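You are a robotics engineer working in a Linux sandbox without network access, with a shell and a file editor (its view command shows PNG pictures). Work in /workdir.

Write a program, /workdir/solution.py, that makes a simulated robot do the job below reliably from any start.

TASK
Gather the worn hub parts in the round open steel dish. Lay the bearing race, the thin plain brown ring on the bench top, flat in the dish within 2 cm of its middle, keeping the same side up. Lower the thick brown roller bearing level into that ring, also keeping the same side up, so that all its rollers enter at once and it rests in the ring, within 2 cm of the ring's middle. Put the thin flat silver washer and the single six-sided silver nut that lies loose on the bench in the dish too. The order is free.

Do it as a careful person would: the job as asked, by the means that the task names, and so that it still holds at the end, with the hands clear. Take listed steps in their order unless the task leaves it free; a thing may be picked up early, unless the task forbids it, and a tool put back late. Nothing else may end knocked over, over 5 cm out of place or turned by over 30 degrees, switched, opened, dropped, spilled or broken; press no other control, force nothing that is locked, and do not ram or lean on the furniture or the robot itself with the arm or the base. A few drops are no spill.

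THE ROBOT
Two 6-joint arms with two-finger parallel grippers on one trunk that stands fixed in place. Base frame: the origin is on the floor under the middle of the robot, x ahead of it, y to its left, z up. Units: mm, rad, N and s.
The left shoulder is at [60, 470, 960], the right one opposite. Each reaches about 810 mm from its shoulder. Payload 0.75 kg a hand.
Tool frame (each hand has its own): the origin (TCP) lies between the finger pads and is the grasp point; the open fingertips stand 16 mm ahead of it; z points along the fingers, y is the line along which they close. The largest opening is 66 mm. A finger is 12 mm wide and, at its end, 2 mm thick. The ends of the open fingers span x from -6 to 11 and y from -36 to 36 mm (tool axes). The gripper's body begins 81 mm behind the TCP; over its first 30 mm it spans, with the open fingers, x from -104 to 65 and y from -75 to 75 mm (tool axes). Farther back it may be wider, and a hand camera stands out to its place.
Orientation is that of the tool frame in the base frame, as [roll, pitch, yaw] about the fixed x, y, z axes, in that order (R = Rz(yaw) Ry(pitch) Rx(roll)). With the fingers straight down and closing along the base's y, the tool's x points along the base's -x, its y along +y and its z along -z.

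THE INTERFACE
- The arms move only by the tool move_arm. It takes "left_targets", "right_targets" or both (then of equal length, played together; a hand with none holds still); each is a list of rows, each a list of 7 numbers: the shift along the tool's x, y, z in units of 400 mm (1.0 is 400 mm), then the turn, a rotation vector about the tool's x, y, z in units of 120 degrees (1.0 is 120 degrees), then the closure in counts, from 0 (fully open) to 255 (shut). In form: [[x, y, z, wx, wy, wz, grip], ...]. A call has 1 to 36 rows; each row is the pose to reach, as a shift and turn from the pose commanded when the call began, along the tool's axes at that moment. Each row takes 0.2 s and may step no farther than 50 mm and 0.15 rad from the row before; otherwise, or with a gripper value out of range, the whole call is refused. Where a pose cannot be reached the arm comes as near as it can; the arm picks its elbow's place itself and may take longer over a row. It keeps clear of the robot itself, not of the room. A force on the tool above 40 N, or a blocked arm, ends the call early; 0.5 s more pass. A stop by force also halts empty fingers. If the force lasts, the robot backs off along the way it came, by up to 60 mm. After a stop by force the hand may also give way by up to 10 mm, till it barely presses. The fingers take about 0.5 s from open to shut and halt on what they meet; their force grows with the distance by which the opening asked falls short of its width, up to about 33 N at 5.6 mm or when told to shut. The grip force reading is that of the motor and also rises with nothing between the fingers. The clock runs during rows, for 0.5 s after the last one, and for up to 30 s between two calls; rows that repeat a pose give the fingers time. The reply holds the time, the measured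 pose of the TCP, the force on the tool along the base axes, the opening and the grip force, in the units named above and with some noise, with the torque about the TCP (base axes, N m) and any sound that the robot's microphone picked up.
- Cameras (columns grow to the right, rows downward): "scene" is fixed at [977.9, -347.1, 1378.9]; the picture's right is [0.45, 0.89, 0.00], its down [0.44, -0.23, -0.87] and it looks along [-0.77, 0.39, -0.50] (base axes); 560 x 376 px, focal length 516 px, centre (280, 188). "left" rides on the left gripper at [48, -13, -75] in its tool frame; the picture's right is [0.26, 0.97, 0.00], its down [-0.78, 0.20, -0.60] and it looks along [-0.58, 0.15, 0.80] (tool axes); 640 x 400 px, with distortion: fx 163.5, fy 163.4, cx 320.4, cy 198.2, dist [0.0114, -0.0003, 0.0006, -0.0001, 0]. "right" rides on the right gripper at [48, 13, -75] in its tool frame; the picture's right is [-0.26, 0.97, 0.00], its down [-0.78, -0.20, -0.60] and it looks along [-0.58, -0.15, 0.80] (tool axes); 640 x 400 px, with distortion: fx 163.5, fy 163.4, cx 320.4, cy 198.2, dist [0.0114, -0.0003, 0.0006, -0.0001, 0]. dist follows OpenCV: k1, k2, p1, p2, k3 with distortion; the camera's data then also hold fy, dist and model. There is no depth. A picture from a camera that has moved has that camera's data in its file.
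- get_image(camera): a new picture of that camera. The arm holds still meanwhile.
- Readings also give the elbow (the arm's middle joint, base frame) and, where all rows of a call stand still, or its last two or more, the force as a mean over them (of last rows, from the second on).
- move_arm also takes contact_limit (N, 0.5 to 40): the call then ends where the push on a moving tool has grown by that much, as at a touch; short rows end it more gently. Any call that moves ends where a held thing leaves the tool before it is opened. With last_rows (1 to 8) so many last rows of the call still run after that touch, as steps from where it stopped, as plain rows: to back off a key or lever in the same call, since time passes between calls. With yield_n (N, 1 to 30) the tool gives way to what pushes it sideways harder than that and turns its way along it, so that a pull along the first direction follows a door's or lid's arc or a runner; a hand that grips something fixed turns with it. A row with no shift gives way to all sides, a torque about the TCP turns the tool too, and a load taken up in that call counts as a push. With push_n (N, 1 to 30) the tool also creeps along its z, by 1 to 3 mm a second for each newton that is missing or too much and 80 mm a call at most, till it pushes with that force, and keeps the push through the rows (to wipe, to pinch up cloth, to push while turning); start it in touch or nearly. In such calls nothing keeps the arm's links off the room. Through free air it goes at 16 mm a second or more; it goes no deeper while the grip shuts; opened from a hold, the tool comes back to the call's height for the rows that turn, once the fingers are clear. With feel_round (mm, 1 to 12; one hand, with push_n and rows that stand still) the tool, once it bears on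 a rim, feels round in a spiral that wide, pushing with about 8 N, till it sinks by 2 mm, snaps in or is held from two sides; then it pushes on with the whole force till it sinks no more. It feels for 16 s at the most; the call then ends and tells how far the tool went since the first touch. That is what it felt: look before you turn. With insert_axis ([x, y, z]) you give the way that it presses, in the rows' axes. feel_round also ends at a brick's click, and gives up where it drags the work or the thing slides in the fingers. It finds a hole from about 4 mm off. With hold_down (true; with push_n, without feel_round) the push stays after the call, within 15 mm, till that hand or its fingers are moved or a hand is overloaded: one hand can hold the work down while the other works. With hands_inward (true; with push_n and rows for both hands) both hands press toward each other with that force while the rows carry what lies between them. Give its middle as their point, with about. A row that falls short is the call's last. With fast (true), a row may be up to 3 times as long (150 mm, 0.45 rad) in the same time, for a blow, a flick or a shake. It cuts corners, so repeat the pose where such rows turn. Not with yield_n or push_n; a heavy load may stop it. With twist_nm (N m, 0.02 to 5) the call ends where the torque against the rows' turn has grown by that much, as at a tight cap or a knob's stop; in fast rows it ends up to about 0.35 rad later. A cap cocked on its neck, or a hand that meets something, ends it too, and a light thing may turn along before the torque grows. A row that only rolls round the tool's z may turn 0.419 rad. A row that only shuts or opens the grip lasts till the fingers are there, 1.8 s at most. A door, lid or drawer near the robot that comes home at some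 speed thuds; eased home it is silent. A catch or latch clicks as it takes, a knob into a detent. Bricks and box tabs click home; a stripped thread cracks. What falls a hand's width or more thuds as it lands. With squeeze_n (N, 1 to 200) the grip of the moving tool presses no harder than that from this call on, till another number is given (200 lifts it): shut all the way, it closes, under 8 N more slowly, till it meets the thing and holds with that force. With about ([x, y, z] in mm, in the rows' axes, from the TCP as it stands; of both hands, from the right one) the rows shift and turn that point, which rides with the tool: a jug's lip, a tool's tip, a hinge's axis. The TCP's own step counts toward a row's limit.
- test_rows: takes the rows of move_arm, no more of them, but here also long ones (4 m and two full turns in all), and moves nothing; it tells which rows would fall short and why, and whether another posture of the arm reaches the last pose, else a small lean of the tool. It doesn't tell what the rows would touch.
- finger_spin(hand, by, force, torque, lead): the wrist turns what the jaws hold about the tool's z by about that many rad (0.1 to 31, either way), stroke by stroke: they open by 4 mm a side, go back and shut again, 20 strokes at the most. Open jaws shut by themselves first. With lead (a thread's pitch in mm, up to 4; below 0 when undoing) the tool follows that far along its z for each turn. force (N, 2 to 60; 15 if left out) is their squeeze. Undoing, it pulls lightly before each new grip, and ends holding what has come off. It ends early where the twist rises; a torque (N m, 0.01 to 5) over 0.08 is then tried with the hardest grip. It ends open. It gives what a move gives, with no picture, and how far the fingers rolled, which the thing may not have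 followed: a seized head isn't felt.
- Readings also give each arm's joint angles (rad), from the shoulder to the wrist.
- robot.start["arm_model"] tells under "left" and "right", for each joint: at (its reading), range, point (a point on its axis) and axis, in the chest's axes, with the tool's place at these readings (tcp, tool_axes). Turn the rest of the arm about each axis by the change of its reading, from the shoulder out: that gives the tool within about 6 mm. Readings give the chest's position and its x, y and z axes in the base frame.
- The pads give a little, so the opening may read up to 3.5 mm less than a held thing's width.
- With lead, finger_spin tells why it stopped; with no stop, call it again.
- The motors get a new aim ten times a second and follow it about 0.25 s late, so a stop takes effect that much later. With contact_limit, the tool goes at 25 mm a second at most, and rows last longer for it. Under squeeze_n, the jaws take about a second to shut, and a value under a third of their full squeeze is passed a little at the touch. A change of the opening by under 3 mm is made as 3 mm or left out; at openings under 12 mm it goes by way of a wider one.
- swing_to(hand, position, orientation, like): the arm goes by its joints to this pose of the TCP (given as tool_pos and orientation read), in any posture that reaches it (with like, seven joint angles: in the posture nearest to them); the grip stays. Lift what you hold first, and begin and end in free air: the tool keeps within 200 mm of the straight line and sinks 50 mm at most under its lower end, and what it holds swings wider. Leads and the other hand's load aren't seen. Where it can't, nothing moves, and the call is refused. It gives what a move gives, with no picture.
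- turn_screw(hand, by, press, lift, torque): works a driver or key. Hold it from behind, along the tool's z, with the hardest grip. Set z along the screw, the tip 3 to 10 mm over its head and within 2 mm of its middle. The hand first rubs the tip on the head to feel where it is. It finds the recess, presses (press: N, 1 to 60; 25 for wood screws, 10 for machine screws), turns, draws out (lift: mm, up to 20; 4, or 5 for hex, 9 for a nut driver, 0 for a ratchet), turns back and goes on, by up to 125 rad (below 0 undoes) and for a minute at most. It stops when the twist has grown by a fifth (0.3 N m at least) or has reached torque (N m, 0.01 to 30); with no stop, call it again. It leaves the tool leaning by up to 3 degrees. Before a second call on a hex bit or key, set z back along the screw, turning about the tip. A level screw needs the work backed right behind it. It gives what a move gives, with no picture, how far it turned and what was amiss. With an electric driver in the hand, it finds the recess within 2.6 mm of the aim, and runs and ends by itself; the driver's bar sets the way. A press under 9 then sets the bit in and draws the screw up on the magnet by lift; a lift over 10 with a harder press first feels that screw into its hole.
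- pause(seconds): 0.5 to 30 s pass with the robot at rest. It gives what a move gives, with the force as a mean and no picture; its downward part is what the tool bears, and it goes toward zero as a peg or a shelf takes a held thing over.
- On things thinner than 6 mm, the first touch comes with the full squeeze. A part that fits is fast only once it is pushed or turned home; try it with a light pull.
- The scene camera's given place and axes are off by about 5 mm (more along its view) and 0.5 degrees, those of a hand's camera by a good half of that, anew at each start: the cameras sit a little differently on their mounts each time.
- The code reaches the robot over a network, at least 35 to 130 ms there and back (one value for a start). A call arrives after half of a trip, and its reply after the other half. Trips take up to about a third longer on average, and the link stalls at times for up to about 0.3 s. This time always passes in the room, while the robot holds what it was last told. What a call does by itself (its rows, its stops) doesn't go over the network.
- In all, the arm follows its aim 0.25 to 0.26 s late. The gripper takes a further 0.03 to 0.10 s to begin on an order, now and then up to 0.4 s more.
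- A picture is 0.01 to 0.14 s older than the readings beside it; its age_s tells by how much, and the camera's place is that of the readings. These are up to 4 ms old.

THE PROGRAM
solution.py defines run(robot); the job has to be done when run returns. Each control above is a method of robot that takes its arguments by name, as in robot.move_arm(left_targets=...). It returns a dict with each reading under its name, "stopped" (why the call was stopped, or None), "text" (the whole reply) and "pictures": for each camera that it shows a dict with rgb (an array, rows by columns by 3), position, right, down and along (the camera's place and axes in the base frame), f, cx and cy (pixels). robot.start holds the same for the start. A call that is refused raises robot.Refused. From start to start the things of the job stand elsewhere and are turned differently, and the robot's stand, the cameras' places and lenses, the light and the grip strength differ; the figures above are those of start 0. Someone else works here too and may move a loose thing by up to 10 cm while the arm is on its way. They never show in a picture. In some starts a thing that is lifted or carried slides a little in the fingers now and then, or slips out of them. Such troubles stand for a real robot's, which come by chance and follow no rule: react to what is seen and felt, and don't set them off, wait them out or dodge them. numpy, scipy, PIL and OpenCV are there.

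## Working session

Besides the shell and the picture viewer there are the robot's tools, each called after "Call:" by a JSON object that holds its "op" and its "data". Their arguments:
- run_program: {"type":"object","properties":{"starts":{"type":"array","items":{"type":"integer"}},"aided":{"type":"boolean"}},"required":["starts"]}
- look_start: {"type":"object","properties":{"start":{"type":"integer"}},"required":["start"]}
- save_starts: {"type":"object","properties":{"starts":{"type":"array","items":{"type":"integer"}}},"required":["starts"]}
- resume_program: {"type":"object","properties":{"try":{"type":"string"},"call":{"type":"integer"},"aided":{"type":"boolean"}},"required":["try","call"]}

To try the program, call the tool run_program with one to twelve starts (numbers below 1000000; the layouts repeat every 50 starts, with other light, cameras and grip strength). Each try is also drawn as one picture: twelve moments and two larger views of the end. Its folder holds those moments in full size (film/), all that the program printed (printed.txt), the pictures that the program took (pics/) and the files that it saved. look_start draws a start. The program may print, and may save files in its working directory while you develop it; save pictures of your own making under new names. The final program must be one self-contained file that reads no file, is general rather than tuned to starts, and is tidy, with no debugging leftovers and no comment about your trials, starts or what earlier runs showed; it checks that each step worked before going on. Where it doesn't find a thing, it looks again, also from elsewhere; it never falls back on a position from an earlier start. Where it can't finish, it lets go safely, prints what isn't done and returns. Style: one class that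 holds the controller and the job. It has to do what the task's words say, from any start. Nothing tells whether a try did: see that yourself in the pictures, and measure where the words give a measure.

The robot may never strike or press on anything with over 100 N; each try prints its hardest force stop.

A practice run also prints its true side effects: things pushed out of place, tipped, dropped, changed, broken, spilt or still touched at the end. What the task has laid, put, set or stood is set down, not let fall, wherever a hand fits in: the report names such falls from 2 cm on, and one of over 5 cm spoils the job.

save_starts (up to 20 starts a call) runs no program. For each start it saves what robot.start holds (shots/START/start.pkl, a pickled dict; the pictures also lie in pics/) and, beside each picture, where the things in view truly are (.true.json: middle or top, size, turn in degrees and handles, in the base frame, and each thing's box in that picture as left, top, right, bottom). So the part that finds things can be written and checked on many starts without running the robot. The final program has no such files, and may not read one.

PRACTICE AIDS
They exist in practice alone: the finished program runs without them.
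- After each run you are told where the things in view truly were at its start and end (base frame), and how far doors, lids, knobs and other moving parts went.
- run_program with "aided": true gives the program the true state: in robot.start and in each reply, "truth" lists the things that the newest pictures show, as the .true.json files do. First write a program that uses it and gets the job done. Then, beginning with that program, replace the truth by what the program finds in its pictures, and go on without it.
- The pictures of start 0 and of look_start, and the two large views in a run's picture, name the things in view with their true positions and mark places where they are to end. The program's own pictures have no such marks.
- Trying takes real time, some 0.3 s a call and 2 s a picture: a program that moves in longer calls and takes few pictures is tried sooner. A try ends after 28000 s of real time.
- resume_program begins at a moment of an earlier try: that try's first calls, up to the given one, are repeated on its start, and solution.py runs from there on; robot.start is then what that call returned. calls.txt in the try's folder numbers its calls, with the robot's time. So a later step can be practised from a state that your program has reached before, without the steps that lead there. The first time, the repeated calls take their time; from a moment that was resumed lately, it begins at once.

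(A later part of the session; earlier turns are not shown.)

```bash
cd /workdir && python3 -c "
import cv2,numpy as np,glob
ims=[]
for s in (631,737,862,923):
    f=sorted(glob.glob('runs/065_start%d/pics/*.png'%s))[-1]
    im=cv2.resize(cv2.imread(f),(640,400)); cv2.putText(im,f[9:],(5,15),0,0.5,(0,255,255)); ims.append(im)
cv2.imwrite('/tmp/o.png',np.vstack([np.hstack(ims[:2]),np.hstack(ims[2:])]))
"; sed -n 865,1055p solution.py; head -30 runs/064_start44/calls.txt; ls tools
```

```text
        if tumbled:
            others = {other: pose for other, pose in self.poses.items() if other != name}
            options += [(tilt, places, 0.05) for tilt, places in propped(thing, feet, others)]
        if tumbled and name == "nut":
            options += [(turn(hinge * np.pi / 2), feet + UP * 9.5, 0.05) for hinge in circle(12)]
        best = -9.0, None
        for pose in ranked_poses(thing, views, options)[:4]:
            tilted = slope_of(pose) > 1
            score, pose = refine(thing, views, pose, loose=tilted)
            if score - 0.05 * tilted > best[0]:
                best = score - 0.05 * tilted, pose
        return best

    def in_sight(self, name, views):
        (p, R), ground = self.poses[name], self.ground_of(name)
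        views = [self.unhidden(view, name, ground) for view in views]
        return edge_score(THINGS[name], views, p[None], R, 24)[1][0] > 0.35

    def track(self, name, views, closely=False):
        """Look for a thing where it was and, if it has gone, round about; True if it is seen."""
        last, ground = self.poses[name], self.ground_of(name)
        due = name == "dish" or self.in_sight(name, views)
        if not (due or closely):
            return False
        lay_level = slope_of(last) < 1 and last.p[2] < ground + SEAT + 1
        score, pose = self.find(name, views, last.p, 7, ground, closely or not lay_level)
        trusted = score > (FAINT if closely else CLEAR)
        if due and score < CLEAR:
            least = FAINT + 0.11 if name == "dish" else CLEAR + 0.06
            for other_ground in {ground, BENCH}:
                far_score, far = self.find(name, views, last.p, 125, other_ground)
                if far_score > max(least, score + 0.15):
                    score, pose, trusted = far_score, far, True
        if trusted and name == "dish" and apart(pose.p, last.p) > 6:
            self.sightings.clear()
            for other in list(filter(self.inside, THINGS)):
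                p, R = self.poses[other]
                self.poses[other] = Pose(p + pose.p - last.p, R)
        if trusted:
            self.poses[name] = pose
        if not self.inside(name):
            self.set_down.discard(name)
        return score > FAINT

    def track_all(self, views, target):
        """Bring all known things up to date; True if the target is seen."""
        seen = {}
        for name in THINGS:
            if name in self.poses:
                closely = name == target and name != "dish"
                seen[name] = self.track(name, views + self.sightings.get(name, []), closely)
        return seen.get(target, False)

    def remember(self, name, views):
        """Keep the views that have shown a part tilted, as one view alone tells its tilt poorly."""
        if slope_of(self.poses[name]) > 6:
            self.sightings[name] = views

    def forget(self, name):
        for alias in either_way_up(name):
            self.poses.pop(alias, None)
            self.sightings.pop(alias, None)
            self.set_down.discard(alias)

    def measure_grip(self, name, view, grip):
        """The grip as the hand's camera shows it; the part is then masked out of the view."""
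        thing, tool = THINGS[name], self.pose(view.camera)
        R = tool.R @ grip.R.T
        part = Pose(tool.p - R @ grip.p, R)
        if name not in SMALL:
            steps = np.arange(-10.5, 11, 1.5)
            shifts = np.stack(np.meshgrid(steps, [-1.5, 0, 1.5], steps), -1).reshape(-1, 3)
            tops = part.p + R[:, 2] * thing.height + shifts @ R.T
            options = []
            for roll in (-0.1, 0, 0.1):
                for pitch in np.arange(-4, 5) * 0.12:
                    tilt = R @ turn([roll, pitch, 0])
                    penalty = 0.008 * np.linalg.norm(shifts, axis=1) + 0.2 * np.hypot(roll, pitch)
                    options.append((tilt, tops - tilt[:, 2] * thing.height, penalty))
            score, seen = refine(thing, [view], ranked_poses(thing, [view], options)[0], loose=True)
            if score > CLEAR:
                part = seen
        view.mask &= ~outline(view, thing, part, [0, thing.height], 1.5)
        return Pose(part.R.T @ (tool.p - part.p), part.R.T @ tool.R)

    def scene_view(self):
        view = self.snap("scene")
        view.p, view.R = self.keys[0].p, self.keys[0].R
        return view

    def nearer_hand(self, point):
        return min(HANDS, key=lambda hand: apart(point, self.arms[hand].shoulder)
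                   - 120 * (hand == self.active))

    def view_of(self, hand, point, skew):
        """Look at a point of the bench from above and a little aside."""
        way = (point - self.arms[hand].shoulder)[:2]
        lean = np.interp(np.linalg.norm(way), (450, 750), (0.05, 0.6))
        R = leaning(np.arctan2(way[1], way[0]) + skew, lean)
        spot = point[:2] - 110 * R[:2, 2] - 25 * way / np.linalg.norm(way)
        self.travel(hand, Pose(np.r_[spot, BENCH + 140], R))
        return self.look(hand)

    def hunt(self, name, around=None):
        """Look for a lost thing: round where it was, at the dish from both sides, then all over."""
        self.forget(name)
        grounds = (BENCH, FLOOR) if "dish" in self.poses else (BENCH,)
        stations = [] if around is None else [(around, False)]
        stations += [(self.poses["dish"].p, True)] if "dish" in self.poses else []
        stations += [(np.array([x, y, BENCH]), False) for y in (-60, -320, 180) for x in (330, 540)]
        finds = []
        for point, both_hands in stations:
            hands = [self.nearer_hand(point)]
            if both_hands:
                hands = sorted(HANDS, key=lambda hand: hand != self.active)
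            views = [self.view_of(hand, point, skew) for hand in hands for skew in (0.4, -0.4)]
            self.track_all(views, None)
            for tumbled in (False, name != "dish"):
                finds += [(*self.find(alias, views, point, 140, ground, tumbled), alias, views)
                          for alias in either_way_up(name) for ground in grounds]
                score, pose, seen_as, witnesses = max(finds, key=lambda found: found[0])
                if score > SURE:
                    break
            if score > SURE:
                break
        if score > CLEAR - 0.1:
            self.poses[seen_as] = pose
            self.remember(seen_as, witnesses)
        return seen_as in self.poses

    # ---- planning ----

    def goals(self, name, among=ORDER):
        """Poses in the dish where the part may be set down among the others, each with a cost."""
        if name not in ORDER:
            return []
        if name == "bearing":
            return [(Pose(self.poses["race"].p + UP * SEAT, LEVEL), 0.0)]
        others = {n: self.poses[n].p for n in among if n != name and self.inside(n)}
        places, costs = places_in_dish(name, np.r_[self.poses["dish"].p[:2], FLOOR], others)
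        return [(Pose(places[k], LEVEL), costs[k]) for k in np.argsort(costs)]

    def spare_goals(self, name):
        """Places on the bench that parts were taken from, the better the nearer to both hands."""
        others = {n: pose for n, pose in self.poses.items() if n != name}
        return [(Pose(p, LEVEL), abs(p[1]) / 20) for p in self.free_places
                if clearance(p + circle(12) * THINGS[name].radius, others) > 12]

    def stance(self, hand, name, goals, grip, opening, rise):
        """The cheapest way for a hand with this grip to have the part at one of the goals."""
        arm, best = self.arms[hand], SimpleNamespace(cost=np.inf)
        points = hand_points(hand, THINGS[name].held[0], opening)
        others = {n: pose for n, pose in self.poses.items() if n != name}
        if goals and self.in_race(name, goals[0][0].p) and slope_of(goals[0][0]) < 6:
            del others["race"]
        for goal, extra in goals:
            toward = np.arctan2(*(goal.p - arm.shoulder)[1::-1])
            for skew in SKEWS:
                cost = extra + 2.5 * skew ** 2 + 1.5 * np.arccos(-grip.R[2, 2])
                if cost >= best.cost:
                    break
                p, R = holding(goal, toward + skew, grip)
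                cost += max(strain(arm, p, R), strain(arm, p + UP * rise, R))
                cost += sum(6 for q, S in self.failed_stances
                            if apart(p, q) < 20 and np.linalg.norm(turn_of(R.T @ S)) < 0.3)
                if cost < best.cost:
                    cost += crowding(points, p, R, others)
                if cost < best.cost:
                    best = SimpleNamespace(cost=cost, hand=hand, goal=goal, grip=grip,
                                           heading=toward + skew, tool=Pose(p, R), points=points)
        return best

    def lying(self, name):
        """A part's pose for gripping, which is upright also for a nut on its side."""
        p, R = self.poses[name]
        if name == "nut" and slope_of(self.poses[name]) > 60:
            return Pose(p + R[:, 2] * THINGS[name].height / 2 - UP * THINGS[name].radius, LEVEL)
        return Pose(p, R)

    def plan(self, name, goals):
        """The cheapest pair of stances, at the part and at a goal, with its cost."""
        thing, best = THINGS[name], (np.inf, None, None)
        at_rim = apart(self.poses[name].p, self.poses["dish"].p) < 110
        rise = CARRY - 3 - self.ground_of(name) if at_rim else 30
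        for hand in HANDS:
            for side in thing.sides:
                grips = [grip_on(thing, lean, side) for lean in LEANS]
                picks = [self.stance(hand, name, [(self.lying(name), 0)], grip, thing.opening, rise)
                         for grip in grips]
                if min(pick.cost for pick in picks) == np.inf:
                    continue
1 0.1 s get_image
2 1.4 s move_arm
3 1.5 s get_image
4 3.1 s move_arm
5 3.1 s get_image
6 4.7 s move_arm
7 4.8 s get_image
8 7.6 s move_arm
9 11.0 s move_arm
10 11.1 s get_image
11 12.7 s move_arm
12 12.7 s get_image
13 14.3 s move_arm
14 14.4 s get_image
15 17.2 s move_arm
16 44.9 s move_arm
17 44.9 s get_image
18 48.2 s move_arm
19 48.2 s get_image
20 51.8 s move_arm
21 52.9 s move_arm
22 57.2 s move_arm
23 57.3 s get_image
24 62.2 s move_arm
25 62.3 s get_image
26 65.7 s move_arm
27 65.8 s get_image
28 68.0 s move_arm
29 69.6 s move_arm
30 71.0 s move_arm
base.py
build.sh
c1.py
core_v1.py
core_v10.py
core_v11.py
core_v12.py
core_v2.py
core_v3.py
core_v4.py
core_v5.py
core_v6.py
core_v7.py
core_v8.py
core_v9.py
d1.py
d10.py
d2.py
d3.py
d4.py
d5.py
d6.py
d7.py
d8.py
d9.py
dishmoves.py
ds.py
ev.py
feas.py
final_v10.py
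final_v11.py
final_v12.py
final_v9.py
fingerfit.pkl
fl1.py
fl2.py
fl3.py
g1.py
inj_dish.py
inj_flip0.py
inj_flip1.py
inj_reseat.py
inj_rim.py
jo.py
kin.py
lagfit.py
lagopt.py
lagopt2.py
lg.sh
mont.py
o1.py
p1.py
pl.py
pv.py
racestat.py
replay.py
rp.py
seq.py
sim.py
sm.sh
t1.py
t2.py
t3.py
t4.py
tab.py
tab2.py
tf.py
tlinks.py
tr.py
tseat.py
tsurvey.py
v.py
vis.py
```

View /tmp/o.png

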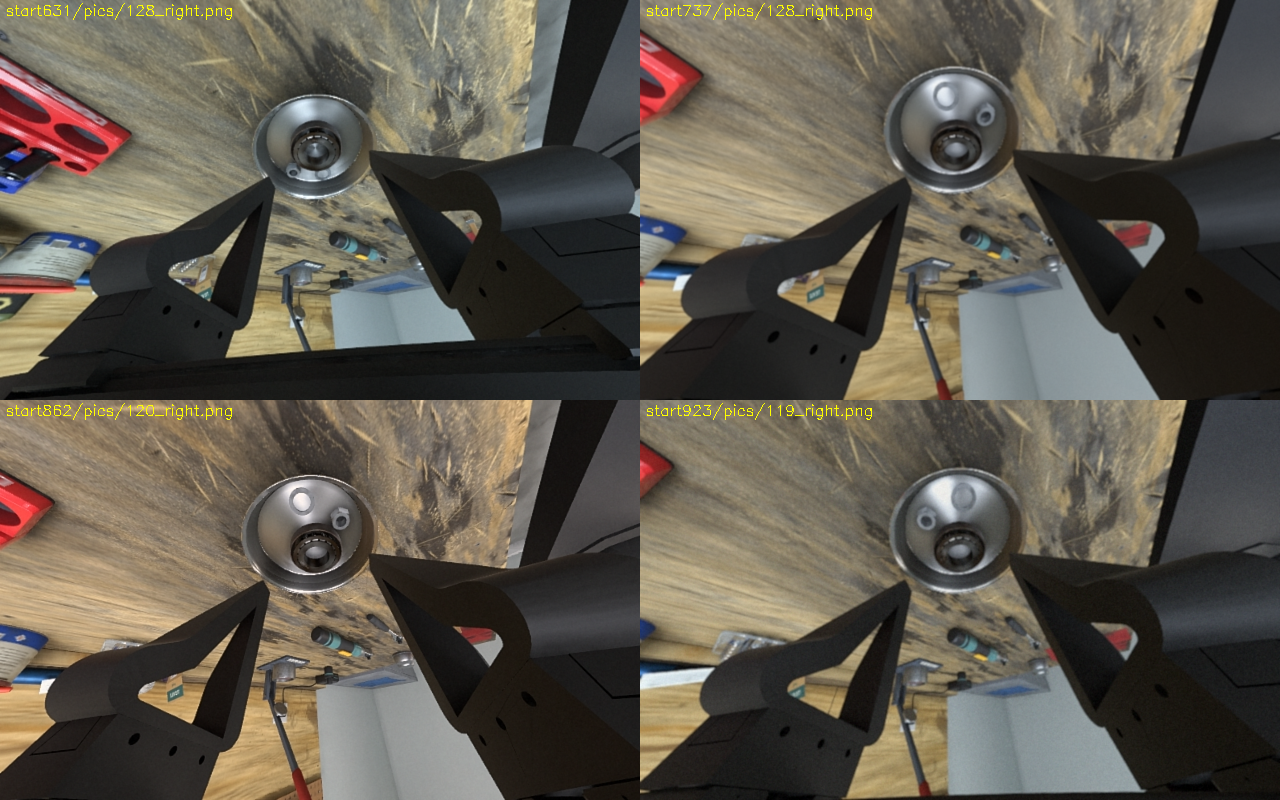

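```bash
cd /workdir && cat > tools/sheet.py <<'E'
import sys,cv2,glob,numpy as np
run=sys.argv[1]; out=sys.argv[2]
calls=[int(l.split()[0]) for l in open(run+'/calls.txt') if 'get_image' in l]
pics=sorted(f for f in glob.glob(run+'/pics/*.png') if '/000_' not in f)
ims=[]
for n,f in list(zip(calls,pics))[7:]:
    im=cv2.imread(f)
    if im.shape[1]==640: im=im[0:260,150:490]
    im=cv2.resize(im,(255,195),interpolation=cv2.INTER_AREA); cv2.putText(im,str(n)+' '+f.split('_')[-1][0],(3,14),0,0.5,(0,255,255),2); ims.append(im)
while len(ims)%7: ims.append(ims[0]*0)
cv2.imwrite(out,np.vstack([np.hstack(ims[i:i+7]) for i in range(0,len(ims),7)]))
E
for s in 42 44 45 46 47 49; do python3 tools/sheet.py runs/064_start$s /tmp/s$s.png; done; for s in 526 519; do python3 tools/sheet.py runs/063_start$s /tmp/s$s.png; done; cat runs/064_start44/printed.txt | head; grep -v -E "move_arm$|get_image$" runs/06[345]_start*/calls.txt | head
```

```text
All parts are in the dish.
```

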